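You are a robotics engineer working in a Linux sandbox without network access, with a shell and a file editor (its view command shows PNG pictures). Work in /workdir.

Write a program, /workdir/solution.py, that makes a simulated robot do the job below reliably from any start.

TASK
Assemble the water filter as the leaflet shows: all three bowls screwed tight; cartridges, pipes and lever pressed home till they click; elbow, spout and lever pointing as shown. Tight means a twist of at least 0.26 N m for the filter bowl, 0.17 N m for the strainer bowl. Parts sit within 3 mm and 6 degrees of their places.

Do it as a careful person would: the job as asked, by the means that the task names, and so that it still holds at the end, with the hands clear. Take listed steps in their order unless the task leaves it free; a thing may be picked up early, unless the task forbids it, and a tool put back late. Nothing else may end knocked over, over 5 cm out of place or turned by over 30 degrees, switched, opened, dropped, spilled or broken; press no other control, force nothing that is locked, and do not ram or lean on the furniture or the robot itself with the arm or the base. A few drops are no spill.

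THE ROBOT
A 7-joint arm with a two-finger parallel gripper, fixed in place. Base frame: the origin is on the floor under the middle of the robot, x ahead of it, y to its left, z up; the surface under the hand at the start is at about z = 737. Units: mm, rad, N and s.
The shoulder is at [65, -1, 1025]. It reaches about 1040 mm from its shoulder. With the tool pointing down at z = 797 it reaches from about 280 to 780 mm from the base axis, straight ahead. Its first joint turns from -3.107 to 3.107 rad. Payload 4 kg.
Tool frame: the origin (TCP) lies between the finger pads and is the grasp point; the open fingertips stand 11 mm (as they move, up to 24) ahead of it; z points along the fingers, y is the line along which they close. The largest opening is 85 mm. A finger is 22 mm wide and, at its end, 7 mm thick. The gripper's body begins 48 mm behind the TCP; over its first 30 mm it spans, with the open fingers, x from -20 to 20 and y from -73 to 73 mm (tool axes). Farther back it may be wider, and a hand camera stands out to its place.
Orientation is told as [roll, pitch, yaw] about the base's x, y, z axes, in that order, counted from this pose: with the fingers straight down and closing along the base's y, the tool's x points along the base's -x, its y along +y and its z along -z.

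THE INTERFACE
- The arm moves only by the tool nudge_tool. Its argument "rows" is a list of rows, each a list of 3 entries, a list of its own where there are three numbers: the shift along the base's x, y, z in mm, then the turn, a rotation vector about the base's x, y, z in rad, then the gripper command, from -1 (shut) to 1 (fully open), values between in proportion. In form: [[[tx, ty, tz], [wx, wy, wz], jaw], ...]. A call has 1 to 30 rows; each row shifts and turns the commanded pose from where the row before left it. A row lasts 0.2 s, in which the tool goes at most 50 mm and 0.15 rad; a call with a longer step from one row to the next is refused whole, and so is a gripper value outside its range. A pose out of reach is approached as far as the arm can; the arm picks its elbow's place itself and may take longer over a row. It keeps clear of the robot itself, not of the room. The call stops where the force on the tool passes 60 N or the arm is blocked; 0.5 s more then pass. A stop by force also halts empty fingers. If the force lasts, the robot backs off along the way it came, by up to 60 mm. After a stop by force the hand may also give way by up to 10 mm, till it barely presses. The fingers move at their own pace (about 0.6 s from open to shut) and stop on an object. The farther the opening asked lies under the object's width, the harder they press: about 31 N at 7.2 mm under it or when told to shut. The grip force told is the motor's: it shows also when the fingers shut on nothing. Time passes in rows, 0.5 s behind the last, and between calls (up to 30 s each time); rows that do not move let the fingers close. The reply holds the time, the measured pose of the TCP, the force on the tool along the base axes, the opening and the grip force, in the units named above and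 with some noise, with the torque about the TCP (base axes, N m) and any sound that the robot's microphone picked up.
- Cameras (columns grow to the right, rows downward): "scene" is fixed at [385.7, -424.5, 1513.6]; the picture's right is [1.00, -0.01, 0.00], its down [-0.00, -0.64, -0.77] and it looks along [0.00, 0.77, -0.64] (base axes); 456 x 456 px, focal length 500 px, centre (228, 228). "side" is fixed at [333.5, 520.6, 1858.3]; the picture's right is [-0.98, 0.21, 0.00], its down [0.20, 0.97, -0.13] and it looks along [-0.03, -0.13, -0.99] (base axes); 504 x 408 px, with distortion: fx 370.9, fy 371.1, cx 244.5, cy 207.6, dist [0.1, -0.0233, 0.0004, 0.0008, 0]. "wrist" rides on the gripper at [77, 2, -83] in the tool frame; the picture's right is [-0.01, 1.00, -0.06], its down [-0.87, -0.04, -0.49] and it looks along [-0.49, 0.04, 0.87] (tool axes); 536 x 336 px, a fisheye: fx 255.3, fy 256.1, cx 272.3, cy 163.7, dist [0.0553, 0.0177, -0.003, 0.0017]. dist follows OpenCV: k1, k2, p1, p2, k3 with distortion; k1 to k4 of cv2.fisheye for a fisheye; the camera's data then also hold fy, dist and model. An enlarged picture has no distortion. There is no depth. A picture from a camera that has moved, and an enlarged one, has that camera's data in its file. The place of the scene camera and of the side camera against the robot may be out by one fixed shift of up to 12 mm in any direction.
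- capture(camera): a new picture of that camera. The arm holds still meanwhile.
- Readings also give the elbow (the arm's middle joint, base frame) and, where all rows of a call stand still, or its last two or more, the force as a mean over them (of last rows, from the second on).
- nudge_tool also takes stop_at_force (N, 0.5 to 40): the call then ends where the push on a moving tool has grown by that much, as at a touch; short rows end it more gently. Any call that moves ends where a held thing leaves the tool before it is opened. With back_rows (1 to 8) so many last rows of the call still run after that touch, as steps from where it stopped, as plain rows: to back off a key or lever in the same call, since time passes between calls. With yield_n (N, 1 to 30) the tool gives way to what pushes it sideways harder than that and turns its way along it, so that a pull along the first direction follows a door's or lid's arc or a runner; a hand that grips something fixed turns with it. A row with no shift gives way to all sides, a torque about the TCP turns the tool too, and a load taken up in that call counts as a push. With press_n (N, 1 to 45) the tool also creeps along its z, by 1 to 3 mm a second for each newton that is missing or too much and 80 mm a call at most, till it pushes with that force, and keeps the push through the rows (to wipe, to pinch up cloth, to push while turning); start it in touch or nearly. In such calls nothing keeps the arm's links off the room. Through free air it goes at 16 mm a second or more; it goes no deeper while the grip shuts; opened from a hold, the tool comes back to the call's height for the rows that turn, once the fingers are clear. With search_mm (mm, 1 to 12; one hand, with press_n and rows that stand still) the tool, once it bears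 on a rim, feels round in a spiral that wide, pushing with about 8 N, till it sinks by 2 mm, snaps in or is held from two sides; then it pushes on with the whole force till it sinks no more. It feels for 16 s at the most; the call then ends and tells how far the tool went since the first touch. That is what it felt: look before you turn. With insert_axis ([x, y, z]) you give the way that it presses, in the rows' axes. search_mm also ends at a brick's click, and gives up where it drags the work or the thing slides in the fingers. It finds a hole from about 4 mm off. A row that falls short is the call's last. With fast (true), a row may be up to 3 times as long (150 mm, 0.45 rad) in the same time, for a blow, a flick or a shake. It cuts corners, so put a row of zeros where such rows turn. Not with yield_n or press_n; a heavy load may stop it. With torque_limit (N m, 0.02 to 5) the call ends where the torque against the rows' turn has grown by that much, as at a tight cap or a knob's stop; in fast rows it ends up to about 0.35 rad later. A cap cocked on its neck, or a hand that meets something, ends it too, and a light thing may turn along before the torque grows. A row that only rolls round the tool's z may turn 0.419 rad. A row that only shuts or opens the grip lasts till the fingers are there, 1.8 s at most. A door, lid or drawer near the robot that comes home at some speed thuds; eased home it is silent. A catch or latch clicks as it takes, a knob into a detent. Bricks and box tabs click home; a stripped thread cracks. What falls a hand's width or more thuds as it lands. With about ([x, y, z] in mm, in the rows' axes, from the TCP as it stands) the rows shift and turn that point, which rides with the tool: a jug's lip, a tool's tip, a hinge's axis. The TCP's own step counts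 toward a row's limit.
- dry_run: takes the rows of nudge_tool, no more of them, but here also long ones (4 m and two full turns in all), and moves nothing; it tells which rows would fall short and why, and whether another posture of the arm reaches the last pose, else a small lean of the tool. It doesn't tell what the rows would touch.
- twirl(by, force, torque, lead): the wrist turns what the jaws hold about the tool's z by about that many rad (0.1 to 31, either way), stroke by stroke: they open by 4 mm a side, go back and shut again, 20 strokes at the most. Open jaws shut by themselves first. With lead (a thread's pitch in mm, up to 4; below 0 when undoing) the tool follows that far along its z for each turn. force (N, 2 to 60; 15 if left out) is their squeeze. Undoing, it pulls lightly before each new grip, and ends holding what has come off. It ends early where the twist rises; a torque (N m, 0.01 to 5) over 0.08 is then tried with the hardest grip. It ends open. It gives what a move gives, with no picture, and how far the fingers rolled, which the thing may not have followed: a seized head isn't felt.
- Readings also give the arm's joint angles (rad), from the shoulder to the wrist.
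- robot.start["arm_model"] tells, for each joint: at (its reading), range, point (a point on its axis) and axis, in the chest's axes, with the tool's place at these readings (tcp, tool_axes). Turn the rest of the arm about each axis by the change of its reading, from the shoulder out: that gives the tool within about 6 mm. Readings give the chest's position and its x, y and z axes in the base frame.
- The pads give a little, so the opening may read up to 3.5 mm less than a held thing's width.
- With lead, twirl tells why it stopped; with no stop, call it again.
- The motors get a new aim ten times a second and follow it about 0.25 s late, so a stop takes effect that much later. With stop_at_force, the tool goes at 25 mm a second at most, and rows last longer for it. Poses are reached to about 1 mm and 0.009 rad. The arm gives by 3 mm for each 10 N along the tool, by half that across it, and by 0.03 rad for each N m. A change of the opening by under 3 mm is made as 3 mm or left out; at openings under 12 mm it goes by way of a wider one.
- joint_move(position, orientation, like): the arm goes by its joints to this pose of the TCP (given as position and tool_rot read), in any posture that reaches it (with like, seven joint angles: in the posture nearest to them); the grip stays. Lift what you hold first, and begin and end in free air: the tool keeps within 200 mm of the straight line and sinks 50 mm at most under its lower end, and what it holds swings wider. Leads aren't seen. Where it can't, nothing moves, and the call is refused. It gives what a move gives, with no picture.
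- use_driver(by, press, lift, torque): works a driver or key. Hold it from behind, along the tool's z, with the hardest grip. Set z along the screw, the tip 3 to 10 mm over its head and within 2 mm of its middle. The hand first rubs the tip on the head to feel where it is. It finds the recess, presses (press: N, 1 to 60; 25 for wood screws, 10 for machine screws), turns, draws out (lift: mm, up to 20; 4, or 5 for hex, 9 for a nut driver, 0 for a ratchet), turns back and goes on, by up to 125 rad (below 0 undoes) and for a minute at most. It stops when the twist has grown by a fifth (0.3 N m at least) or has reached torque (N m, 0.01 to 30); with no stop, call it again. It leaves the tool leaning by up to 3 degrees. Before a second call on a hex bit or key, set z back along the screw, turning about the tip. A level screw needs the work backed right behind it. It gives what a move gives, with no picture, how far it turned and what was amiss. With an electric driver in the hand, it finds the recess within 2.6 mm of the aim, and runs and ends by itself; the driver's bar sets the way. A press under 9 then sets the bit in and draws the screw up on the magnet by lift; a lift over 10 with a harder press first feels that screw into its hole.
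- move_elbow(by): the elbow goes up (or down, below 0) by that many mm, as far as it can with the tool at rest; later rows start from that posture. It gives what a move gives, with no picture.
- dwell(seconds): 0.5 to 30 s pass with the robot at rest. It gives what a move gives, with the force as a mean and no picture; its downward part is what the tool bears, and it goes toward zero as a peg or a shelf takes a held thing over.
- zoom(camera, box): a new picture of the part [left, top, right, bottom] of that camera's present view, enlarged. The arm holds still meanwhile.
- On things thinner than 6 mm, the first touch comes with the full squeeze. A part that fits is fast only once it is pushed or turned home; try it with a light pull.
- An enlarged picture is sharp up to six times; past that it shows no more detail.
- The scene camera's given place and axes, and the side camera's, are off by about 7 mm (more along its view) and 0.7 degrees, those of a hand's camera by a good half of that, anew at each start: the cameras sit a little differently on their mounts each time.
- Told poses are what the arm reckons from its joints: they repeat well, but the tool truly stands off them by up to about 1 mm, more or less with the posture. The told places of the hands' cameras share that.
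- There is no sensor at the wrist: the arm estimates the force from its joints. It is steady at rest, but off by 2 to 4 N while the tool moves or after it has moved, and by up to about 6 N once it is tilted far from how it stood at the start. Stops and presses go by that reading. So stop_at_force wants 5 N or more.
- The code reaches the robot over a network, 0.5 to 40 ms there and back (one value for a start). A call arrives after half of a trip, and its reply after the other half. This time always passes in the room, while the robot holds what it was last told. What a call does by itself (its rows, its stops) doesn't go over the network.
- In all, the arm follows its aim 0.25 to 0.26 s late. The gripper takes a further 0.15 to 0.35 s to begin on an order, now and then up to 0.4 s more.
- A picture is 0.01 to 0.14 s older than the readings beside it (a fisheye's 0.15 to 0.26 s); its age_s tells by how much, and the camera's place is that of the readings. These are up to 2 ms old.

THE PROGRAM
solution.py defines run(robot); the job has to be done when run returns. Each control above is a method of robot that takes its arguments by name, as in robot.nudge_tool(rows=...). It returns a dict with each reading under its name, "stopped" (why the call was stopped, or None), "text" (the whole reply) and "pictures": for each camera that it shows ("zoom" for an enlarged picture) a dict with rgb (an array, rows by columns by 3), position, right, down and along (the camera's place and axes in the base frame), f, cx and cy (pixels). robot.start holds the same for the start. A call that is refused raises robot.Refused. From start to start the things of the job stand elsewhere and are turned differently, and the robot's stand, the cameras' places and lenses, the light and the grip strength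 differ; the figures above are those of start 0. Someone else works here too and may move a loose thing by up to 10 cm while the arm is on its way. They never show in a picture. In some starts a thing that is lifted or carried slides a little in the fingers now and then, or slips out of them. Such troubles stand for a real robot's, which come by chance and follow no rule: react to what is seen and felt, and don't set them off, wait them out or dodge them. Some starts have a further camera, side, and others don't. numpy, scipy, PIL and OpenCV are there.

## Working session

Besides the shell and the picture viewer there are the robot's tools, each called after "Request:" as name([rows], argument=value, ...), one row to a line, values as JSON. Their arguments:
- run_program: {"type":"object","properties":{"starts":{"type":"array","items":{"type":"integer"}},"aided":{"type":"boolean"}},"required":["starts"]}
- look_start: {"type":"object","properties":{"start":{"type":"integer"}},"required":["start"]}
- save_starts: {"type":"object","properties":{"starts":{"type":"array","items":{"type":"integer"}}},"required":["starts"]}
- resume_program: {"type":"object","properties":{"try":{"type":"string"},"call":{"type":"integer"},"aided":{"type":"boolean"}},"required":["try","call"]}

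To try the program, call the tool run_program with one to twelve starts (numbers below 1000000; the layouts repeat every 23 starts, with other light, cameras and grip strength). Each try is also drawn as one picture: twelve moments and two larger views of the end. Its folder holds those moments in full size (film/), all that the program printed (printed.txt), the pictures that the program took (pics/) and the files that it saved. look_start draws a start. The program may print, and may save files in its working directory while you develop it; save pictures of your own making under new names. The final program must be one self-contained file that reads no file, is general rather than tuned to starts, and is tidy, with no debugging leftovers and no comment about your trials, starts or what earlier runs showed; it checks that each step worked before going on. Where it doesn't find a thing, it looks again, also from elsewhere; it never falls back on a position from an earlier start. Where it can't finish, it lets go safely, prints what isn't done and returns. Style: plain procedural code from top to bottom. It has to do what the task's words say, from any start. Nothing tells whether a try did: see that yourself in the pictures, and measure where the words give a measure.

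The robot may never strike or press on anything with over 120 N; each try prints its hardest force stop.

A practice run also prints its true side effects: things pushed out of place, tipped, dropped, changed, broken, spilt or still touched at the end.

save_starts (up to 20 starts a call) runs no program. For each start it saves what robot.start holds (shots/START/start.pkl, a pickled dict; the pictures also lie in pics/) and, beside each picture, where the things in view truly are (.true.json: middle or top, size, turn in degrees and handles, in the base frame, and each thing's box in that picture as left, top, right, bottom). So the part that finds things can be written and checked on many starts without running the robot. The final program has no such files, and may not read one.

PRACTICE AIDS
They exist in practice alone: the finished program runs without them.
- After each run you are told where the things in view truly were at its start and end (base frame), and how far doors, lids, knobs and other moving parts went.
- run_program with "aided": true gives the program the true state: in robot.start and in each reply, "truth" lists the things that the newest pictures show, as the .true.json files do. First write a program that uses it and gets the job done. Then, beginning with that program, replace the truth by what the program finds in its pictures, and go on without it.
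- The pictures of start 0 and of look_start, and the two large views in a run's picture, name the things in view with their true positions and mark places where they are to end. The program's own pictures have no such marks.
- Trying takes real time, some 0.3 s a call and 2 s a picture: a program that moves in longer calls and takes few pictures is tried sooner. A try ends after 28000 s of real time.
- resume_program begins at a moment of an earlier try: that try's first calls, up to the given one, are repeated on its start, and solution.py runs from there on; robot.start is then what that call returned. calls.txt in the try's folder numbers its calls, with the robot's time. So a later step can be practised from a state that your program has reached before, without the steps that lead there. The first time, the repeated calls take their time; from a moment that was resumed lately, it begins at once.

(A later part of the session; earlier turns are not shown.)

```bash
cd /workdir && cat src/60_kit.py src/70_find.py
```

```text
# ---------------------------------------------------------------- the shapes of the kit
#
# A part's frame has its origin under the part's foot and z up, as it sits on the manifold.
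# A piece of a part has solids, sharp edges (point, tangent) and round flanks (point on the axis, axis, radius).

def spaced(start, end, step=2.0):
    count = int(np.linalg.norm(np.subtract(end, start)) / step) + 1
    return np.linspace(start, end, 2 * count + 1)[1::2]


def rim(middle, radius, axis=Z):
    around = ring_points(1, 0, int(radius * 2) + 10) @ frame(axis, Y).T
    return Record(solids=[], edges=np.hstack([middle + radius * around, np.cross(axis, around)]), flanks=[])


def rod(start, end, radius):
    axis = unit(np.subtract(end, start))
    return Record(solids=[cylinder(start, end, radius)], edges=[],
                  flanks=[[*point, *axis, radius] for point in spaced(start, end)])


def tube(line, radius):
    return [rod(start, end, radius) for start, end in zip(line, line[1:])]


def bend(middle, radius, first, last, count):
    return [np.add(middle, [-radius * np.cos(a), 0, radius * np.sin(a)]) for a in np.linspace(first, last, count)]


def block(low, high, step=2.0):
    corners = np.where(lattice(*[(0, 2)] * 3), high, low)
    edges = [[*point, *unit(b - a)] for a in corners for b in corners if (a != b).sum() == 1 and (b >= a).all()
             for point in spaced(a, b, step)]
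    return Record(solids=[box(np.eye(4), low, high)], edges=edges, flanks=[])


def shape(scale, pieces, colour, spots, rests, usual=(0,), **more):
    """A kind of part at the kit's scale. Its colour shows at the spots; a rest is a turn and its middle's height."""
    solids = [Record(round=s.round, into=pose(s.into[:3, 3] * scale, s.into[:3, :3]), half=s.half * scale)
              for piece in pieces for s in piece.solids]
    edges = np.array([e for piece in pieces for e in piece.edges]).reshape(-1, 6) * np.repeat([scale, 1], 3)
    flanks = np.array([f for piece in pieces for f in piece.flanks]).reshape(-1, 7) * np.repeat([scale, 1, scale], [3, 3, 1])
    spots = np.array(spots, float) * scale
    middle = spots.mean(0)
    balls = np.vstack([np.pad(edges[::3, :3], ((0, 0), (0, 1))), flanks[flanks[:, 6] < 7 * scale][::3][:, [0, 1, 2, 6]]])
    return Record(solids=solids, edges=edges, flanks=flanks, colour=colour, spots=spots, middle=middle, balls=balls,
                  usual=usual, size=np.linalg.norm(balls[:, :3] - middle, axis=1).max(),
                  rests=[pose(Z * height * scale, turn(vector)) @ pose(-middle) for vector, height in rests], **more)


def kit_shapes(scale):
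    quarter = np.pi / 2

    def can(pieces, colour, radius, height, usual=(0,)):
        rests = [(Y * quarter, radius), (Y * 0, height / 2), (Y * np.pi, height / 2)]
        return shape(scale, pieces, colour, spaced(Z * 4, Z * (height - 4), 6), rests, usual,
                     round=True, radius=radius * scale, height=height * scale)

    wall = [box(where, (23.1, -5.4, 0), (27.7, 5.4, 4)) for where in spins(np.eye(4), 16)]
    ring = [rim(Z * height, radius) for height in (0, 4) for radius in (22.9, 28.1)]
    ring.append(Record(solids=wall, edges=[], flanks=rod(Z * 0, Z * 4, 28.1).flanks))
    cartridge = [rim(Z * 0.5, 16), rod(Z * 0.5, Z * 20, 16), rim(Z * 19.8, 16), rod(Z * 20, Z * 88, 15.6),
                 rim(Z * 87.7, 16), rod(Z * 88, Z * 93.8, 16), rim(Z * 93.8, 16)]
    bowl = [rim(Z * 0, 27.3), rod(Z * 0, Z * 16, 27.4), rim(Z * 16, 27.2), rod(Z * 16, Z * 105, 26.7),
            rim(Z * 105.2, 26.6)]
    strainer = [rim(Z * 0, 18.6), rod(Z * 0, Z * 16.3, 18.8), rim(Z * 16.3, 18.5), rod(Z * 16.3, Z * 53.3, 18.3),
                rim(Z * 53.4, 18.2)]
    gauze = [rim(Z * 0, 9.8), rod(Z * 0, Z * 43, 9.8), rim(Z * 43.8, 8.8)]
    link = tube([(-28, 0, 0), *bend((-14, 0, 42), 14, 0, quarter, 6), *bend((14, 0, 42), 14, quarter, np.pi, 6),
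                 (28, 0, 0)], 5.9) + 2 * [rim(X * -28, 5.8), rim(X * 28, 5.8)]
    spout = tube([(0, 0, 0), *bend((30, 0, 120), 30, 0, quarter, 9), *bend((42, 0, 128), 22, quarter, np.pi, 7),
                  (64, 0, 108)], 5.9) + 3 * [rim(Z * 0, 5.8), rim((64, 0, 108), 5.8)]
    elbow = [rim(Z * 0, 4.6), rod(Z * 2, Z * 34, 5.8), rim(Z * 35, 8.7), rod(Z * 35.5, Z * 53, 9), rim(Z * 55.9, 6.1),
             rod((9, 0, 46), (17, 0, 46), 7.2), rim((16.8, 0, 46), 7, X), rod((17, 0, 46), (36, 0, 46), 5.3),
             rim((37, 0, 46), 4.2, X)]
    lever = [rim(Z * 0, 11.9), rod(Z * 0, Z * 19, 11.9), rim(Z * 18.8, 11.9), rim(Z * 21, 10),
             block((11.2, -3.9, 13.5), (39.7, 3.9, 19))]
    rack = [block((-95, -55, 0), (95, 55, 22), 4.0), rim((70, -30, 22), 6.3)]
    brink = tube([(150.4 * x, 58.4 * y, DECK - 2.5) for x, y in ((1, 1), (-1, 1), (-1, -1), (1, -1), (1, 1))], 2.5)
    plate = block((-159.4, -65.9, 0), (159.4, 65.9, 4.8), 6.0)
    manifold = [Record(solids=plate.solids + [box(np.eye(4), (-152.6, -60.6, 0), (152.6, 60.6, DECK - 0.3))],
                       edges=[edge for edge in plate.edges if edge[2] > 4],
                       flanks=[flank for side in brink for flank in side.flanks[::2]])]
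    posts = [(place, 9.4, 9.4) for place in COLLETS] + [(place, 22.2, 17.2) for place in NECKS]
    for place, outer, inner in posts + [(STRAINER_NECK, 14.2, 10.5), (VALVE, 11.9, 11.9), (VALVE + 12.6 * Z, 3.75, 3.75)]:
        manifold += [rod((*place[:2], DECK), place, outer)] + [rim(place, radius) for radius in {outer, inner}]
    manifold += [rim(place, 5) for place in NECKS]
    return {
        "manifold": shape(scale, manifold, "blue", COLLETS, [], round=False),
        "seal ring": shape(scale, ring, "red", ring_points(25.4, 2, 16), [(Y * 0, 14 / scale + 2), (Y * 0, 2)],
                           round=True),
        "white cartridge": can(cartridge, "pale", 16, 95),
        "black cartridge": can(cartridge, "dark", 16, 95),
        "filter bowl": can(bowl, "blue", 27.4, 108),
        "strainer gauze": can(gauze, "grey", 9.8, 43.8, (1,)),
        "strainer bowl": can(strainer, "pale", 18.8, 56),
        "link pipe": shape(scale, link, "pale", spaced((-20, 0, 55), (20, 0, 55), 5),
                           [(Y * 0, 59), (X * quarter, 6), (X * -quarter, 6)], round=False),
        "inlet elbow": shape(scale, elbow, "blue", [*spaced(Z * 2, Z * 54, 5), *spaced((8, 0, 46), (35, 0, 46), 5)],
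                             [(X * 1.49, 8.2), (X * -1.49, 8.2), (Y * 2.96, 20)], (0, 1), round=False),
        "tap lever": shape(scale, lever, "blue", [*ring_points(8, 16, 6), *spaced((12, 0, 16), (38, 0, 16), 5)],
                           [(Y * 0, 16), (X * quarter, 11.9), (X * -quarter, 11.9), (X * np.pi, 5)], round=False),
        "curved spout": shape(scale, spout, "grey", bend((32, 0, 119), 32, 0, np.pi, 9),
                              [(Y * 0.025, 140), (X * quarter, 6), (X * -quarter, 6)], round=False),
        "pipe rack": shape(scale, rack, "wood", lattice((-80, 81, 32), (-45, 46, 30), (22, 23)), [(Y * 0, 22)],
                           round=False),
    }


# ---------------------------------------------------------------- finding parts

COLOURS = ("red", "blue", "wood", "dark", "pale", "grey")
WAYS = 8  # edges are sorted into so many directions
ON_TABLE = (10, 10, 0.6, 0.008, 0.008, 0.3)  # how freely a part at rest may shift and turn in a fit


def outline(kind, where, eye):
    """The points of a part's edges that are seen from the eye, and their tangents, in the part's frame."""
    eye = carry(inverse(where), eye)
    middle, axis, radius = kind.flanks[:, :3], kind.flanks[:, 3:6], kind.flanks[:, 6:]
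    aside = np.cross(axis, eye - middle)
    sine = np.minimum(radius / (np.linalg.norm(aside, axis=1, keepdims=True) + 1e-6), 1)
    near, aside = np.cross(unit(aside), axis) * sine, unit(aside) * np.sqrt(1 - sine ** 2)
    broadside = np.linalg.norm(np.cross(axis, unit(eye - middle)), axis=1) * np.sqrt(1 - sine[:, 0] ** 2)
    kept = np.arange(len(middle)) * 0.618 % 1 < 1.3 * broadside - 0.1
    edges = np.vstack([kind.edges] + [np.hstack([middle + radius * (near + side * aside), axis])[kept] for side in (-1, 1)])
    edges = edges[~blocked(kind.solids, eye, edges[:, :3], -0.45)]
    return edges[:, :3], edges[:, 3:]


def drawn(view, where, points, tangents):
    """The pixels of edge points, and the edges' normals in the picture."""
    pixels = project(view, carry(where, points))
    return pixels, unit((project(view, carry(where, points + tangents)) - pixels)[:, ::-1] * [1, -1])


def seen_edges(view, kind, where, reach, others):
    """Points of a part's outline, where they are seen, the normals in mm a pixel, and how clear the edges are."""
    points, tangents = outline(kind, where, view.pose[:3, 3])
    world = carry(where, points)
    pixels, normals = drawn(view, where, points, tangents)
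    size = pixel_size(view, world)
    offset, strength = nearest_edges(view, pixels, normals, np.clip(reach / size.mean(), 1.5, 40))
    shown = in_picture(view, pixels, 6) & ~hidden_by_hand(view, world) & ~blocked(others, view.pose[:3, 3], world, -1.0)
    found = points, pixels + normals * offset[:, None], normals * size[:, None], strength ** 2 / (strength ** 2 + 0.018 ** 2)
    return [column[shown] for column in found]


def fit_pose(views, kind, guess, freedom, others=(), about=None, reaches=(3.0, 2.0, 1.2, 0.8)):
    """Fits a part's outline to the views. Gives its pose and the share of the outline that is seen there.

    `freedom` tells how far the part may well be shifted along and turned about the axes of the frame `about`.
    Each view may also be off a little as a whole, by its `play`.
    """
    about = pose(carry(guess, kind.middle)) if about is None else about
    within = inverse(about) @ guess

    def placed(x):
        return about @ pose(x[:3] * freedom[:3], turn(x[3:6] * freedom[3:])) @ within

    def as_seen(x):
        where = placed(x)
        return [(view, shifted(where, view.pose[:3, :2] @ off * view.play)) for view, off in zip(views, x[6:].reshape(-1, 2))]

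    def misses(x):
        return np.concatenate([((project(view, carry(where, points)) - pixels) * normals).sum(1)
                               for (view, where), (points, pixels, normals, _) in zip(as_seen(x), seen)])

    x = np.zeros(6 + 2 * len(views))
    for reach in reaches:
        seen = [seen_edges(view, kind, where, reach, others) for view, where in as_seen(x)]
        clear = np.concatenate([edges[3] for edges in seen])
        if len(clear) < 12:
            return guess, 0.0
        grain = np.concatenate([np.linalg.norm(edges[2], axis=1) for edges in seen]) + 0.3
        slopes = (np.array([misses(x + step) for step in np.eye(len(x)) * 1e-3]) - misses(x)).T * 1e3
        for _ in range(3):
            left = misses(x)
            weight = clear * (0.6 / grain / (1 + (left / (0.4 * reach)) ** 2)) ** 2
            x = x - np.linalg.solve(slopes.T * weight @ slopes + np.eye(len(x)), slopes.T @ (weight * left) + x)
    return placed(x), float((clear * np.exp(-0.5 * (misses(x) / grain) ** 2)).sum() / (len(clear) + 5))


def coarse_pixels(view, cell):
    return np.stack(np.meshgrid(np.arange(0, view.rgb.shape[1], cell), np.arange(0, view.rgb.shape[0], cell)), -1)


def edge_maps(view, cell):
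    """Coarse maps of the picture's edges, one for each of the WAYS, with `cell` pixels to a cell."""
    image = tints(view)
    down, right = (slope / (image[..., :1] + 25) for slope in np.gradient(image, axis=(0, 1)))
    rises = [np.linalg.norm(right * np.cos(a) + down * np.sin(a), axis=2) for a in np.arange(WAYS) * np.pi / WAYS]
    rises = np.maximum(np.array(rises) - 1.5 * np.roll(rises, WAYS // 2, 0), 0) ** 2
    spread = np.ones((int(cell) * 2 + 1,) * 2)
    edges = [cv2.dilate((rise / (rise + 0.016 ** 2)).astype(np.float32), spread) for rise in rises]
    return np.array([sample(cv2.blur(edge - 0.5 * across, spread.shape), coarse_pixels(view, cell))
                     for edge, across in zip(edges, np.roll(edges, WAYS // 2, 0))])


def ways_of(normals):
    return np.round(np.arctan2(normals[:, 1], normals[:, 0]) * WAYS / np.pi).astype(int) % WAYS


def fit_among(views, kind, poses, shifts, freedom, others=(), about=None):
    """As fit_pose, but starting from the first pose and from the likeliest of all the poses at all the shifts."""
    merit, count = np.zeros((len(poses), len(shifts))), np.full((len(poses), 1), 10)
    for view in views:
        cell = max(1.3 / pixel_size(view, carry(poses[0], kind.middle)), 1.0)
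        maps = np.pad(edge_maps(view, cell), ((0, 0), (1, 1), (1, 1)), constant_values=0.15)
        for k, where in enumerate(poses):
            points, tangents = (column[::2] for column in outline(kind, where, view.pose[:3, 3]))
            world, (pixels, normals) = carry(where, points), drawn(view, where, points, tangents)
            shown = in_picture(view, pixels) & ~hidden_by_hand(view, world) & ~blocked(others, view.pose[:3, 3], world, -1.0)
            cells = np.round(project(view, world[shown] + shifts[:, None]) / cell) + 1
            cells = np.clip(cells, 0, np.array(maps.shape[:0:-1]) - 1).astype(int)
            merit[k] += maps[ways_of(normals[shown]), cells[..., 1], cells[..., 0]].sum(1)
            count[k] += shown.sum()
    guesses = [poses[0]]
    for k in np.argsort(-(merit / count).ravel())[:40]:
        guess = shifted(poses[k // len(shifts)], shifts[k % len(shifts)])
        if len(guesses) < 7 and min(apart(kind, guess, other) for other in guesses) > 2.8:
            guesses.append(guess)
    fits = [fit_pose(views, kind, guess, freedom, others, about) for guess in guesses]
    return fits[int(np.argmax([share + 0.015 * (k == 0) for k, (_, share) in enumerate(fits)]))]


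def apart(kind, one, other):
    """How far a part moves, at the most, from one pose to another."""
    points = np.array([kind.middle + Z * kind.size, kind.middle - Z * kind.size]) if kind.round else kind.balls[:, :3]
    return np.linalg.norm(carry(one, points) - carry(other, points), axis=1).max()


def cue_maps(job, view, others, cell):
    """The edge maps, and then maps of how well the picture shows each of the COLOURS."""
    image, grid = tints(view), coarse_pixels(view, cell)
    ground, coarse = on_level(view, grid, job.level + 5), sample(image, grid)
    hidden = hidden_by_hand(view, ground) | blocked(others, view.pose[:3, 3], ground, 2.0)
    hues = coarse[..., 1:] / (coarse[..., :1] + 12)
    bare = ~hidden & over_worktop(job, ground, 0)
    bare = bare if bare.sum() > 100 else np.ones_like(bare)
    bare &= coarse[..., 0] >= np.median(coarse[bare, 0])
    light = coarse[..., 0] / np.median(coarse[bare, 0])
    red, yellow = np.moveaxis(hues - np.median(hues[bare], 0), -1, 0)
    plain = np.minimum(3 - np.abs(red) / 0.1, 4 - np.abs(yellow + 0.08) / 0.1)
    colours = np.clip([red / 0.2 - 1, -yellow / 0.25 - 1, np.minimum(light / 0.15 - 1.5, 1 + (red + yellow) / 0.2),
                       np.minimum(2.5 - light / 0.25, plain + 1), np.minimum(light / 0.15 - 1.8, plain), plain], 0, 1)
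    maps = np.vstack([edge_maps(view, cell), colours]).astype(np.float32)
    maps[:, hidden] = 0.15
    return maps


def over_worktop(job, points, margin):
    flat = carry(inverse(job.worktop), points)[..., :2]
    return ((flat > job.extent[0] - margin) & (flat < job.extent[1] + margin)).all(-1)


def merits_round(view, maps, cell, kind, where, reach):
    """How well a part's outline and colour suit the maps when slid by up to `reach` cells; the maps are padded for that."""
    pixels, normals = drawn(view, where, *outline(kind, where, view.pose[:3, 3]))
    windows = np.lib.stride_tricks.sliding_window_view(maps, (2 * reach + 1,) * 2, (1, 2))

    def mean_at(layers, pixels):
        cells = np.clip(np.round(pixels / cell).astype(int) + reach + 1, 0, np.array(windows.shape[2:0:-1]) - 1)
        return windows[layers, cells[:, 1], cells[:, 0]].mean(0)

    every = len(pixels) // 70 + 1
    colour = mean_at(WAYS + COLOURS.index(kind.colour), project(view, carry(where, kind.spots)))
    return mean_at(ways_of(normals[::every]), pixels[::every]) * (0.15 + 0.85 * colour)


def padded(maps, reach):
    return np.pad(maps, ((0, 0),) + ((2 * reach + 1,) * 2,) * 2, constant_values=0.15)


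def match_near(view, maps, cell, kind, where, reach):
    """Slides a part's outline over the maps. Gives the best merit and the pose there."""
    merit, middle = merits_round(view, maps, cell, kind, where, reach), carry(where, kind.middle)
    best = np.array(np.unravel_index(merit.argmax(), merit.shape))[::-1] - reach
    return merit.max(), shifted(where, on_level(view, project(view, middle) + best * cell, middle[2]) - middle)


def fit_any_way(job, views, part):
    """As fit_pose, for a part that lies near its last place but may be turned any way, as on top of something."""
    kind, others = part.kind, screens_for(job, part.name)
    poses = [pose(part.last, axes) @ pose(-kind.middle) for axes in Rotation.random(900, 0).as_matrix()]
    for grain, reach, kept, spread in ((kind.size / 12, 11, 30, 0.2), (kind.size / 20, 5, 12, 0.08), (1.3, 4, 6, 0.0)):
        shifts = lattice(*[(-reach, reach + 1)] * 3) * grain
        merit = np.zeros((len(poses), len(shifts)), np.float32)
        for view in views:
            cell = grain / pixel_size(view, part.last)
            maps = padded(cue_maps(job, view, (), cell), 2 * reach)
            cells = np.round((project(view, part.last + shifts) - project(view, part.last)) / cell).astype(int)
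            column, row = np.clip(cells + 2 * reach, 0, 4 * reach).T
            merit += [merits_round(view, maps, cell, kind, where, 2 * reach)[row, column] for where in poses]
        poses = np.array([shifted(where, shifts[k]) for where, k in zip(poses, merit.argmax(1))])
        sunk = np.maximum(-gaps_of(job, kind.balls, poses, (part.name,)) / grain - 1, 0)
        best = poses[np.argsort(0.05 * sunk - merit.max(1))[:kept]]
        poses = [turned_about(where, carry(where, kind.middle), vector)
                 for where in best for vector in job.chance.normal(0, spread, (16, 3))]
    return max((fit_pose(views, kind, where, (3, 3, 3, 0.1, 0.1, 0.1), others) for where in best), key=lambda fit: fit[1])


def search(job, view, kind, rests, others):
    """The poses at which a part of this kind may be in the view, each with its merit, the best first."""
    middle = on_level(view, np.array(view.rgb.shape[1::-1]) / 2, job.level)
    grain = max(kind.size / 30, 1.5)
    cell, reach = grain / pixel_size(view, middle), int(42 / grain)
    maps = cue_maps(job, view, others, cell)
    promise = maps[:WAYS].max(0) * ndimage.maximum_filter(maps[WAYS + COLOURS.index(kind.colour)], 5) > 0.4
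    wider, matches = padded(maps, reach), []
    for row, column in lattice((reach, maps.shape[1], 2 * reach), (reach, maps.shape[2], 2 * reach)).astype(int):
        if promise[row - reach:row + reach, column - reach:column + reach].sum() < 8:
            continue
        for lie in rests:
            place = on_level(view, np.array([column, row]) * cell, job.level + carry(lie, kind.middle)[2])
            if over_worktop(job, place, [170, 60]):
                count = 1 if kind.round and abs(lie[2, 2]) > 0.9 else int(2 * kind.size / grain)
                for yaw in np.arange(count) * 2 * np.pi / count:
                    where = pose([*place[:2], job.level], turn(Z * yaw)) @ lie
                    matches.append(match_near(view, wider, cell, kind, where, reach))
    matches = [match for match in matches if over_worktop(job, carry(match[1], kind.middle), [120, 8])]
    found = []
    for merit, where in sorted(matches, key=lambda match: -match[0])[:60]:
        if len(found) < 6 and merit > 0.2 and all(apart(kind, where, other) > 14 for _, _, other in found):
            fitted, share = fit_pose([view], kind, where, ON_TABLE, others, reaches=(1.5 * grain, grain, 1.0))
            found.append((np.sqrt(merit * share), fitted, where))
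    return [entry[:2] for entry in sorted(found, key=lambda entry: -entry[0])]
```

```bash
cd /workdir && cat src/20_arm.py src/30_camera.py
```

```text
# ---------------------------------------------------------------- the arm's model

def chain(axes, points, angles):
    """The displacement of each link for a stack of joint angles."""
    total = np.tile(np.eye(4), (len(angles), 1, 1))
    links = []
    for k in range(angles.shape[1]):
        step = np.tile(np.eye(4), (len(angles), 1, 1))
        step[:, :3, :3] = turn(angles[:, k, None] * axes[k])
        step[:, :3, 3] = points[k] - step[:, :3, :3] @ points[k]
        total = total @ step
        links.append(total)
    return links


def read_arm(start):
    """The arm's joints and tool in the base frame, with all joint angles at zero."""
    model = start["arm_model"]
    chest = pose(start["chest position"], np.array(start["chest axes"]).T)
    axes, points = unit(model["axis"]) @ chest[:3, :3].T, carry(chest, model["point"])
    links = [link[0] for link in chain(axes, points, -np.array([model["at"]]))]
    tool = links[6] @ chest @ pose(model["tcp"], np.array(model["tool_axes"]).T)
    axes = np.array([link[:3, :3] @ axis for link, axis in zip(links, axes)])
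    points = np.array([carry(link, point) for link, point in zip(links, points)])
    hand_length = (tool[:3, 3] - points[5]) @ tool[:3, 2]
    return Record(axes=axes, points=points, tool=tool, range=np.array(model["range"]),
                  hand_length=hand_length, wrist=carry(tool, -hand_length * Z))


def tool_at(arm, joints):
    return chain(arm.axes, arm.points, joints)[6] @ arm.tool


def joints_for(arm, tools, swivel=0.0):
    """Joint angles, elbow up, for a stack of tool poses, and how far each set is from its limits."""
    wrist = tools[:, :3, 3] - arm.hand_length * tools[:, :3, 2]
    out = wrist - [arm.points[0, 0], arm.points[0, 1], arm.points[1, 2]]
    upper, fore = arm.points[3, 2] - arm.points[1, 2], arm.wrist[2] - arm.points[3, 2]
    bend = np.arccos(np.clip(((out ** 2).sum(1) - upper ** 2 - fore ** 2) / (2 * upper * fore), -1, 0.99))
    joints = np.zeros((len(tools), 7))
    aside = fore * np.sin(bend) * np.sin(swivel)
    ahead = np.sqrt(np.maximum((out[:, :2] ** 2).sum(1) - aside ** 2, 1))
    joints[:, 0] = np.arctan2(out[:, 1], out[:, 0]) + np.arctan2(aside, ahead)
    joints[:, 1] = np.arctan2(ahead, out[:, 2]) - np.arctan2(fore * np.sin(bend) * np.cos(swivel),
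                                                             upper + fore * np.cos(bend))
    joints[:, 2], joints[:, 3] = swivel, bend
    for _ in range(5):
        links = chain(arm.axes, arm.points, joints[:, :4])
        reached = carry(links[3], [arm.wrist])[:, 0]
        slopes = np.stack([np.cross(links[k][:, :3, :3] @ arm.axes[k],
                                    reached - carry(links[k], [arm.points[k]])[:, 0]) for k in (0, 1, 3)], 1)
        step = np.linalg.solve(slopes @ slopes.transpose(0, 2, 1) + 10 * np.eye(3),
                               slopes @ (wrist - reached)[..., None])
        joints[:, [0, 1, 3]] += np.clip(step[..., 0], -0.4, 0.4)
    basis = frame(arm.axes[4], np.cross(arm.axes[5], arm.axes[4]))
    rest = basis.T @ links[3][:, :3, :3].transpose(0, 2, 1) @ tools[:, :3, :3] @ arm.tool[:3, :3].T @ basis
    joints[:, 4] = np.arctan2(rest[:, 1, 2], rest[:, 0, 2])
    joints[:, 5] = np.arccos(np.clip(rest[:, 2, 2], -1, 1))
    joints[:, 6] = np.arctan2(rest[:, 2, 1], -rest[:, 2, 0]) * np.sign(arm.axes[6] @ arm.axes[4])
    slack = np.minimum(joints - arm.range[:, 0], arm.range[:, 1] - joints).min(1)
    slack = np.minimum(slack, np.minimum(joints[:, 5], joints[:, 3]) - 0.2)
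    return joints, np.where(np.linalg.norm(wrist - reached, axis=1) < 0.5, slack, -1.0)


def fingertip(opening):
    """How far the fingertips stand ahead of the TCP at an opening."""
    return np.sqrt(57.5 ** 2 - (opening / 2 - 5.7) ** 2) - 33.0


def finger_balls(opening):
    """Balls (x, y, z, radius) that cover the two fingertips, in the tool frame."""
    tip, half = fingertip(opening), opening / 2
    profile = [(0, 0), (7, 0), (0, 9), (10, 9), (0, 18), (13, 18), (0, 28), (14, 28), (0, 38), (16, 38)]
    return np.array([[x, side * (half + out), tip - back, 0.0]
                     for side in (-1, 1) for x in (-11, 0, 11) for out, back in profile])


def hand_balls(job, opening):
    """Balls that cover the hand behind its fingertips, with its camera and the wrist."""
    tip, half = fingertip(opening), opening / 2
    outer = np.linspace((half + 25.5, tip - 51), (55.5 + opening / 12, -63.5 - opening * 0.28), 6)
    inner = [*np.linspace((half + 7.5, tip - 44.5), (13, -77), 5), (5, -66), (30, -80), (46, -84)]
    balls = [[x, side * y, z, 7] for side in (-1, 1) for links, wide in ((outer, 7), (inner, 13))
             for y, z in links for x in (-wide, 0, wide)]
    balls += [[0, 0, z, 42] for z in range(-110, -290, -25)] + [[0, 0, -310, 65]]
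    balls += [[-46, y, z, 16] for y in (-9, 9) for z in (-82, -98, -114)]
    balls += [[64, y, -155, 26] for y in (-30, 0, 30)]
    balls += [[*carry(job.mount, -12 * Z), 25], [55, 0, -112, 20]]
    return np.array(balls, float)


# ---------------------------------------------------------------- moving the arm

def gaps_of(job, balls, tools, ignore=()):
    """For each tool pose, the least gap between the balls and the room; wide gaps aren't told apart."""
    middle = balls[:, :3].mean(0)
    reach = (np.linalg.norm(balls[:, :3] - middle, axis=1) + balls[:, 3]).max()
    points, middles = carry(tools, balls[:, :3]), carry(tools, [middle])[:, 0]
    gaps = np.full(len(tools), 2 * ROOM)
    for name, solids in job.solids.items():
        for solid in [] if name in ignore else solids:
            near = distance_to(solid, middles) - reach < gaps
            if near.any():
                gaps[near] = np.minimum(gaps[near], (distance_to(solid, points[near]) - balls[:, 3]).min(1))
    return gaps


def forearm_gaps(job, joints):
    link = chain(job.arm.axes, job.arm.points, joints[:, :4])[3]
    balls = np.column_stack([np.linspace(job.arm.points[3], job.arm.wrist, 6), np.full(6, 60.0)])
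    return gaps_of(job, balls, link)


def travel_gaps(job, joints):
    balls = np.vstack([finger_balls(job.opening), hand_balls(job, job.opening), job.load])
    return np.minimum(gaps_of(job, balls, tool_at(job.arm, joints)), forearm_gaps(job, joints))


def note(job, reply, aim=None):
    """Keeps the readings of a reply, and the commanded pose, from which the next rows count."""
    job.reply = reply
    job.tool = pose(reply["position"], Rotation.from_euler("xyz", reply["tool_rot"]).as_matrix() @ FINGERS_DOWN)
    job.opening = float(np.clip(reply["width"], 0, FULL_OPENING))
    job.force = np.array(reply.get("mean force", reply["wrist_force"]))
    job.joints = np.array(reply["joint angles"])
    job.clicks += sum(line.startswith("heard") and "snap" in line for line in reply["text"].splitlines())
    job.aim = job.tool
    if aim is not None and not reply["stopped"]:
        shift, vector = difference(job.tool, aim)
        if np.linalg.norm(shift) < 2:
            job.aim = pose(job.tool[:3, 3] + 0.7 * shift, turn(0.7 * vector) @ job.tool[:3, :3])
    return reply


def follow(job, way, still=0, **options):
    """Leads the tool through a list of poses, then rests for some rows. False if it was stopped."""
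    way = list(way) + [way[-1]] * still
    for first in range(0, len(way), 28):
        rows, last = [], job.aim
        for aim in way[first:first + 28]:
            for step in straight_way(last, aim, 49.0, 0.148):
                shift, vector = difference(last, step)
                rows.append([shift.round(3).tolist(), vector.round(5).tolist(), job.jaw])
                last = step
        if note(job, job.robot.nudge_tool(rows=rows[:30], **options), last)["stopped"]:
            return False
    return True


def glide(job, target, step=25.0, still=0, **options):
    return follow(job, straight_way(job.tool, target, step), still, **options)


def joint_way(start, end):
    return np.linspace(start, end, int(np.abs((end - start) / [0.02, 0.02, 0.05, 0.025, 0.04, 0.04, 0.08]).max()) + 2)


def stations(job, joints, scattered):
    """Joint angles above some given ones and nearer to the robot, by which a way may lead."""
    tool = tool_at(job.arm, joints[None])[0]
    inward = -unit((tool[:3, 3] - job.arm.points[0]) * [1, 1, 0])
    poses = [shifted(tool, Z * up + inward * back) for up, back in ((50, 0), (120, 0), (60, 90), (160, 110))]
    for up in np.linspace(10, 220, scattered):
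        shift, vector = job.chance.normal(size=(2, 3)) * (up + 30)
        poses.append(shifted(turned_about(tool, tool[:3, 3], vector / 900), Z * up + shift / 7 + inward * up / 5))
    for reach, height in ((450, 260), (400, 420)):
        place = job.arm.points[0] * [1, 1, 0] - inward * reach + Z * (job.level + height)
        poses.append(pose(place, frame(-Z, tool[:3, 0])))
    nodes = joints_for(job.arm, np.array(poses))[0]
    nodes[:-2] = joints + wrap(nodes[:-2] - joints)
    nodes = np.vstack([nodes, joints - np.outer([0.15, 0.35], np.eye(7)[1])])
    nodes[:, [3, 5]] = np.maximum(nodes[:, [3, 5]], 0.28)
    return np.clip(nodes, job.arm.range[:, 0] + 0.07, job.arm.range[:, 1] - 0.07)


def plan_way(job, target):
    """The joint angles at the corners of a clear way to a tool pose, or None. A narrow way is the second choice."""
    (end,), (slack,) = joints_for(job.arm, target[None])
    if slack < 0 or travel_gaps(job, end[None])[0] < -2:
        return None
    for scattered, least in ((0, ROOM / 2), (40, 4.0)):
        nodes = np.vstack([job.joints, end, stations(job, job.joints, scattered), stations(job, end, scattered)])
        room = np.minimum(travel_gaps(job, nodes) - 2, ROOM)
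        kept = (room >= least) | (np.arange(len(nodes)) < 2)
        way = shortest_way(job, nodes[kept], room[kept], least / 25)
        if way is not None:
            return way
    return None


def exposure(job, joints):
    """What it costs that a way carries the load high up, over the leaflet, or along the worktop's front edge."""
    if not job.held:
        return 0.0
    load = carry(tool_at(job.arm, joints), [job.load[:, :3].mean(0)])[:, 0]
    _, back, height = carry(inverse(job.worktop), load).T
    brink = np.clip(1 - (back - job.extent[0][1]) / (70 + height / 2), 0, 2)
    leaflet = np.min([distance_to(solid, load - np.outer(height, Z)) for solid in job.screens], 0) < 30
    return (0.12 * brink + 0.06 * leaflet + height / 12000).sum()


def shortest_way(job, nodes, room, widening):
    """The nodes of the shortest way from the first to the second, with at least each node's room round it."""
    cost = np.abs((nodes[:, None] - nodes) * [1, 1, 0.4, 0.8, 0.5, 0.5, 0.3]).max(-1) + 0.05 + (ROOM - room) / ROOM
    clear = set()
    for _ in range(400):
        before = dijkstra(cost, indices=0, return_predecessors=True)[1]
        if before[1] < 0:
            break
        legs, node = [], 1
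        while node:
            legs.insert(0, (before[node], node))
            node = before[node]
        if clear.issuperset(legs):
            return nodes[[b for _, b in legs]]
        a, b = next(leg for leg in legs if leg not in clear)
        way = joint_way(nodes[a], nodes[b])
        grown = widening * np.arange(len(way))
        if (travel_gaps(job, way) < np.minimum(np.minimum(room[a] + grown, room[b] + grown[::-1]), ROOM)).any():
            cost[a, b] = cost[b, a] = np.inf
        else:
            clear.add((a, b))
            cost[a, b] += exposure(job, way)
    return None


def swing_to(job, joints):
    """Goes straight to some joint angles: by the joints, or where that is refused, piece by piece by rows."""
    tool = tool_at(job.arm, joints[None])[0]
    angles = Rotation.from_matrix(tool[:3, :3] @ FINGERS_DOWN).as_euler("xyz")
    way = tool_at(job.arm, joint_way(job.joints, joints))[:0:-2][::-1]
    for piece in np.array_split(way, min(len(way), 4)):
        try:
            note(job, job.robot.joint_move(position=tool[:3, 3].tolist(), orientation=angles.tolist(),
                                           like=joints.tolist()), tool)
            break
        except job.robot.Refused:
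            if not follow(job, piece):
                break
    shift, vector = difference(job.tool, tool)
    return not job.reply["stopped"] and np.linalg.norm(shift) < 12 and np.linalg.norm(vector) < 0.06


def travel(job, target):
    """Takes the hand and its load to a pose through free air. False if it doesn't get there."""
    way = plan_way(job, target)
    if way is None and travel_gaps(job, job.joints[None])[0] < ROOM:
        glide(job, shifted(job.aim, Z * 45), stop_at_force=9)
        way = plan_way(job, target)
    return way is not None and all(swing_to(job, joints) for joints in way)


def rest(job, seconds=0.5):
    note(job, job.robot.dwell(seconds=seconds), job.aim)


# ---------------------------------------------------------------- the cameras

def camera_pose(picture):
    return pose(picture["position"], frame(picture["along"], picture["right"]))


def fisheye_pixel(lens, ray):
    angle = np.arctan2(np.hypot(ray[0], ray[1]), ray[2])
    bent = angle * np.polyval([*lens["dist"][::-1], 1.0], angle ** 2)
    return np.array([lens["cx"], lens["cy"]]) + bent * unit(ray[:2]) * [lens["f"], lens["fy"]]


def enlarge(job, camera, middle, half):
    """A view of the square round a pixel of a camera."""
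    size = np.array(job.lenses[camera]["rgb"].shape[1::-1])
    half = np.clip(half, size.max() / 13, size.min() / 2.4)
    middle = np.clip(middle, half, size - half)
    square = [int(v) for v in np.round([*(middle - half), *(middle + half)])]
    picture = job.robot.zoom(camera=camera, box=square)["pictures"]["zoom"]
    told = camera_pose(picture)
    elbow, wrist = job.reply["elbow"], carry(job.tool, -job.arm.hand_length * Z)
    arm = [cylinder(job.arm.points[1], elbow, 50), cylinder(elbow, wrist, 48)] if camera == "scene" else []
    return Record(rgb=np.asarray(picture["rgb"], np.uint8), told=told, pose=told @ job.corrections[camera], f=picture["f"],
                  centre=np.array([picture["cx"], picture["cy"]]) - 0.5, tool=job.tool, opening=job.opening, arm=arm,
                  play=1.2 * job.scene_aligned if camera == "scene" else 0.25)


def snap(job, point, radius):
    """The hand camera's view of a ball round a point, from where the hand is."""
    lens, ray = job.lenses["wrist"], carry(inverse(job.tool @ job.mount), point)
    return enlarge(job, "wrist", fisheye_pixel(lens, ray), lens["f"] * np.arctan2(radius, np.linalg.norm(ray)))


def snap_from_afar(job, point, radius):
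    """The scene camera's view of a ball round a point."""
    lens = job.lenses["scene"]
    ray = carry(inverse(camera_pose(lens) @ job.corrections["scene"]), point)
    return enlarge(job, "scene", [lens["cx"], lens["cy"]] + lens["f"] * ray[:2] / ray[2], lens["f"] * radius / ray[2])


def second_view(job, point, radius):
    """A list with the scene camera's view of a point, or an empty one if that camera couldn't be aligned."""
    return [snap_from_afar(job, point, radius)] if job.scene_aligned else []


def project(view, points):
    local = (np.asarray(points) - view.pose[:3, 3]) @ view.pose[:3, :3]
    return view.centre + view.f * local[..., :2] / np.maximum(local[..., 2:], 1.0)


def rays(view, pixels):
    flat = (np.asarray(pixels, float) - view.centre) / view.f
    return unit(np.concatenate([flat, np.ones_like(flat[..., :1])], -1) @ view.pose[:3, :3].T)


def on_level(view, pixels, level):
    ray = rays(view, pixels)
    return view.pose[:3, 3] + ray * (level - view.pose[2, 3]) / np.minimum(ray[..., 2:], -0.05)


def look_at(job, point, radius, distance, toward=Z, spin=None, screens=()):
    """Takes the camera to see a point, from as near to the direction `toward` as it can."""
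    sight = frame([-0.24, 0, 0.97], X)
    leans = [(0.0, 0.0)] + [(lean, k * np.pi / 4) for lean in (0.2, 0.4, 0.65) for k in range(8)]
    poses, costs = [], []
    for lean, side in leans:
        back = frame(toward, X) @ turn(heading(side) * lean) @ Z
        hidden = blocked(screens, point + back * distance, point + ring_points(radius / 2, 0, 12)).mean()
        for extra in (0, 50, 120):
            for roll in np.arange(12) * np.pi / 6 if spin is None else spin + np.array([0, -0.3, 0.3]):
                axes = frame(-back, heading(roll)) @ sight.T
                poses.append(pose(point + back * (distance + extra) - axes @ job.mount[:3, 3], axes))
                costs.append(lean * 4 + extra / 60 + hidden * 6)
    poses = np.array(poses)
    joints, slack = joints_for(job.arm, poses)
    costs = costs + np.abs(joints - job.joints).max(1) * 0.4 + np.maximum(0.6 - slack, 0) * 3
    usable = np.flatnonzero(slack > 0.1)
    usable = usable[travel_gaps(job, joints[usable]) > 25] if len(usable) else usable
    for k in usable[np.argsort(costs[usable])][:4]:
        if travel(job, poses[k]):
            rest(job)
            return snap(job, point, radius)
    return None


def begin(robot):
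    """Everything that the program knows, as it stands at the start."""
    job = Record(robot=robot, arm=read_arm(robot.start), lenses=robot.start["pictures"], scene_aligned=False,
                 corrections={"wrist": np.eye(4), "scene": np.eye(4)}, jaw=1.0, clicks=0, held=None,
                 load=np.zeros((0, 4)), solids={}, level=737.0, scale=1.0, parts={}, chance=np.random.default_rng(0))
    note(job, robot.start)
    job.mount = inverse(job.tool) @ camera_pose(job.lenses["wrist"])
    rest(job)
    return job
```

```bash
cd /workdir && cat dev/full.py dev/drops.py && cat dev/story.py | head -60 && ls runs | tail -20
```

```text
_begin, _do_step, _run = begin, do_step, run
def begin(robot): return _begin(Spy(robot))
def do_step(job, seat):
    k = [s is seat for s in STEPS].index(True); checkpoint(job, str(k)); m = job.manifold
    ok = _do_step(job, seat)
    d = difference(m, job.manifold)
    log('STEP', k, seat.kind, ok, 'manifold moved %.1f mm %.1f deg' % (np.linalg.norm(d[0]), np.degrees(d[1][2])))
    for p in job.parts.values():
        if p.seated and seat.kind in p.name and np.linalg.norm(p.pose[:2, 3] - seat_pose(job, seat, 0)[:2, 3]) < 40: peek(job, p.name, p.last)
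    return ok
if 'STATE' in globals():
    def run(robot):
        job = resumed(robot); k = sum(p.seated for p in job.parts.values())
        for seat in STEPS[k:k + COUNT]:
            if not do_step(job, seat): break
        stand_clear(job)
_swing, _ease = swing_to, ease_over
_R = np.random.default_rng(int(time.time() * 1000) % 100000); _DROPPED = set()
def swing_to(job, joints):
    far = np.linalg.norm((tool_at(job.arm, joints[None])[0] - job.tool)[:2, 3])
    if job.held and job.held.name not in _DROPPED and _R.random() < far / 250:
        _DROPPED.add(job.held.name)
        _swing(job, job.joints + (joints - job.joints) * _R.uniform(.1, .9))
        p = carry(held_pose(job), job.held.kind.middle); jaw = job.jaw
        log('DROP', job.held.name, 'at', (carry(inverse(job.manifold), p) / job.scale).round(0), 'from edge %.0f' % (carry(inverse(job.worktop), p)[1] - job.extent[0][1]))
        set_jaws(job, job.opening + 12); set_jaws(job, (jaw + 1) * FULL_OPENING / 2); rest(job, 3); peek(job, job.held.name)
        return False
    return _swing(job, joints)
def ease_over(job, seat, yaw):
    e = _R.choice([-1.0, 1.0]); m = job.manifold; log('OFFSET', e)
    job.manifold = shifted(m, job.tool[:3, 1] * e * 0.8); _ease(job, seat, yaw); job.manifold = m
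def run(robot):
    job = begin(robot); take_stock(job, learn_room(job))
    for seat in STEPS:
        do_step(job, seat)
    checkpoint(job, 'end'); stand_clear(job)
import re,sys,glob
# one line a step
for d in sum((sorted(glob.glob(f'/workdir/runs/{a}*')) for a in sys.argv[1:]),[]):
    print('==',d.split('/')[-1]); out=[]
    for l in open(d+'/log.txt').read().split('\n'):
        l=re.sub(' +',' ',l.strip()).replace(', ',',').replace('[ ','[').replace('. ',' ').replace('.]',']')
        for pat,rep in ((r'DROP .* at (\[.*\]) from edge (\S+)',r'DROP\1e\2'),(r'OFFSET (\S)',r'o\1'),(r'TRUE .*?\[(\S+?)(\.\d)? (\S+?)(\.\d)? .*foot (\S+?)(\.\d)? tilt (\d+)',r'T(\1,\3,\5/\7)'),
            (r'fit inspect .* q=(\S+)',None),(r'> inspect .* False',r'i'),(r'> locate .* False',r'LOC!'),(r'> plan_moves .* \[\]',r'NOPLAN'),(r'> plan_moves .*\((\S+?),.*True',r'P\1'),(r'> plan_moves .*\((\S+?),.*False',r'p\1'),
            (r'> reach_for',r'reach!'),(r'> grasp',r'g!'),(r'> give_up',r'lost'),(r'> lay_down',r'lay'),(r'> put_on_seat True',r'put'),(r'> put_on_seat False foot',r'put!'),(r'> examine .* True .*foot (\S+) tilt (\d+)',r'E\1/\2'),(r'> examine .* False',r'E!'),
            (r'> push_from',r'push'),(r'> press (\S)',r'press\1'),(r'> screw_tight .* (\S)(rue|alse)',r'screw\1'),(r'> point_and',r'pp'),(r'> make_room',r'room'),(r'> refind_manifold (\S)',r'refind\1'),(r'(#\d+).*passed its limit at (\d+)',r'\1FORCE\2'),(r'(#\d+).*left the tool',r'\1left')):
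            m=re.match(pat,l)
            if m:
                if rep: out.append(m.expand(rep))
                break
        m=re.match(r'== checkpoint \S+ (\d+)',l)
        if m: at=m[1]
        m=re.match(r'STEP (\d+) .* (True|False) manifold moved (\d+)',l)
        if m:
            print(m[1],'ok' if m[2]=='True' else 'FAIL','@'+at,('MOVED'+m[3]) if int(m[3])>3 else '',' '.join(out).replace('i i','ii').replace('i i','ii')[:260]); out=[]
017_start5
017_start7
018_start10
018_start11
018_start23
018_start24
018_start25
018_start26
018_start28
018_start30
018_start4
018_start6
018_start8
018_start9
019_start10
019_start11
019_start25
019_start26
019_start6
019_start9
```

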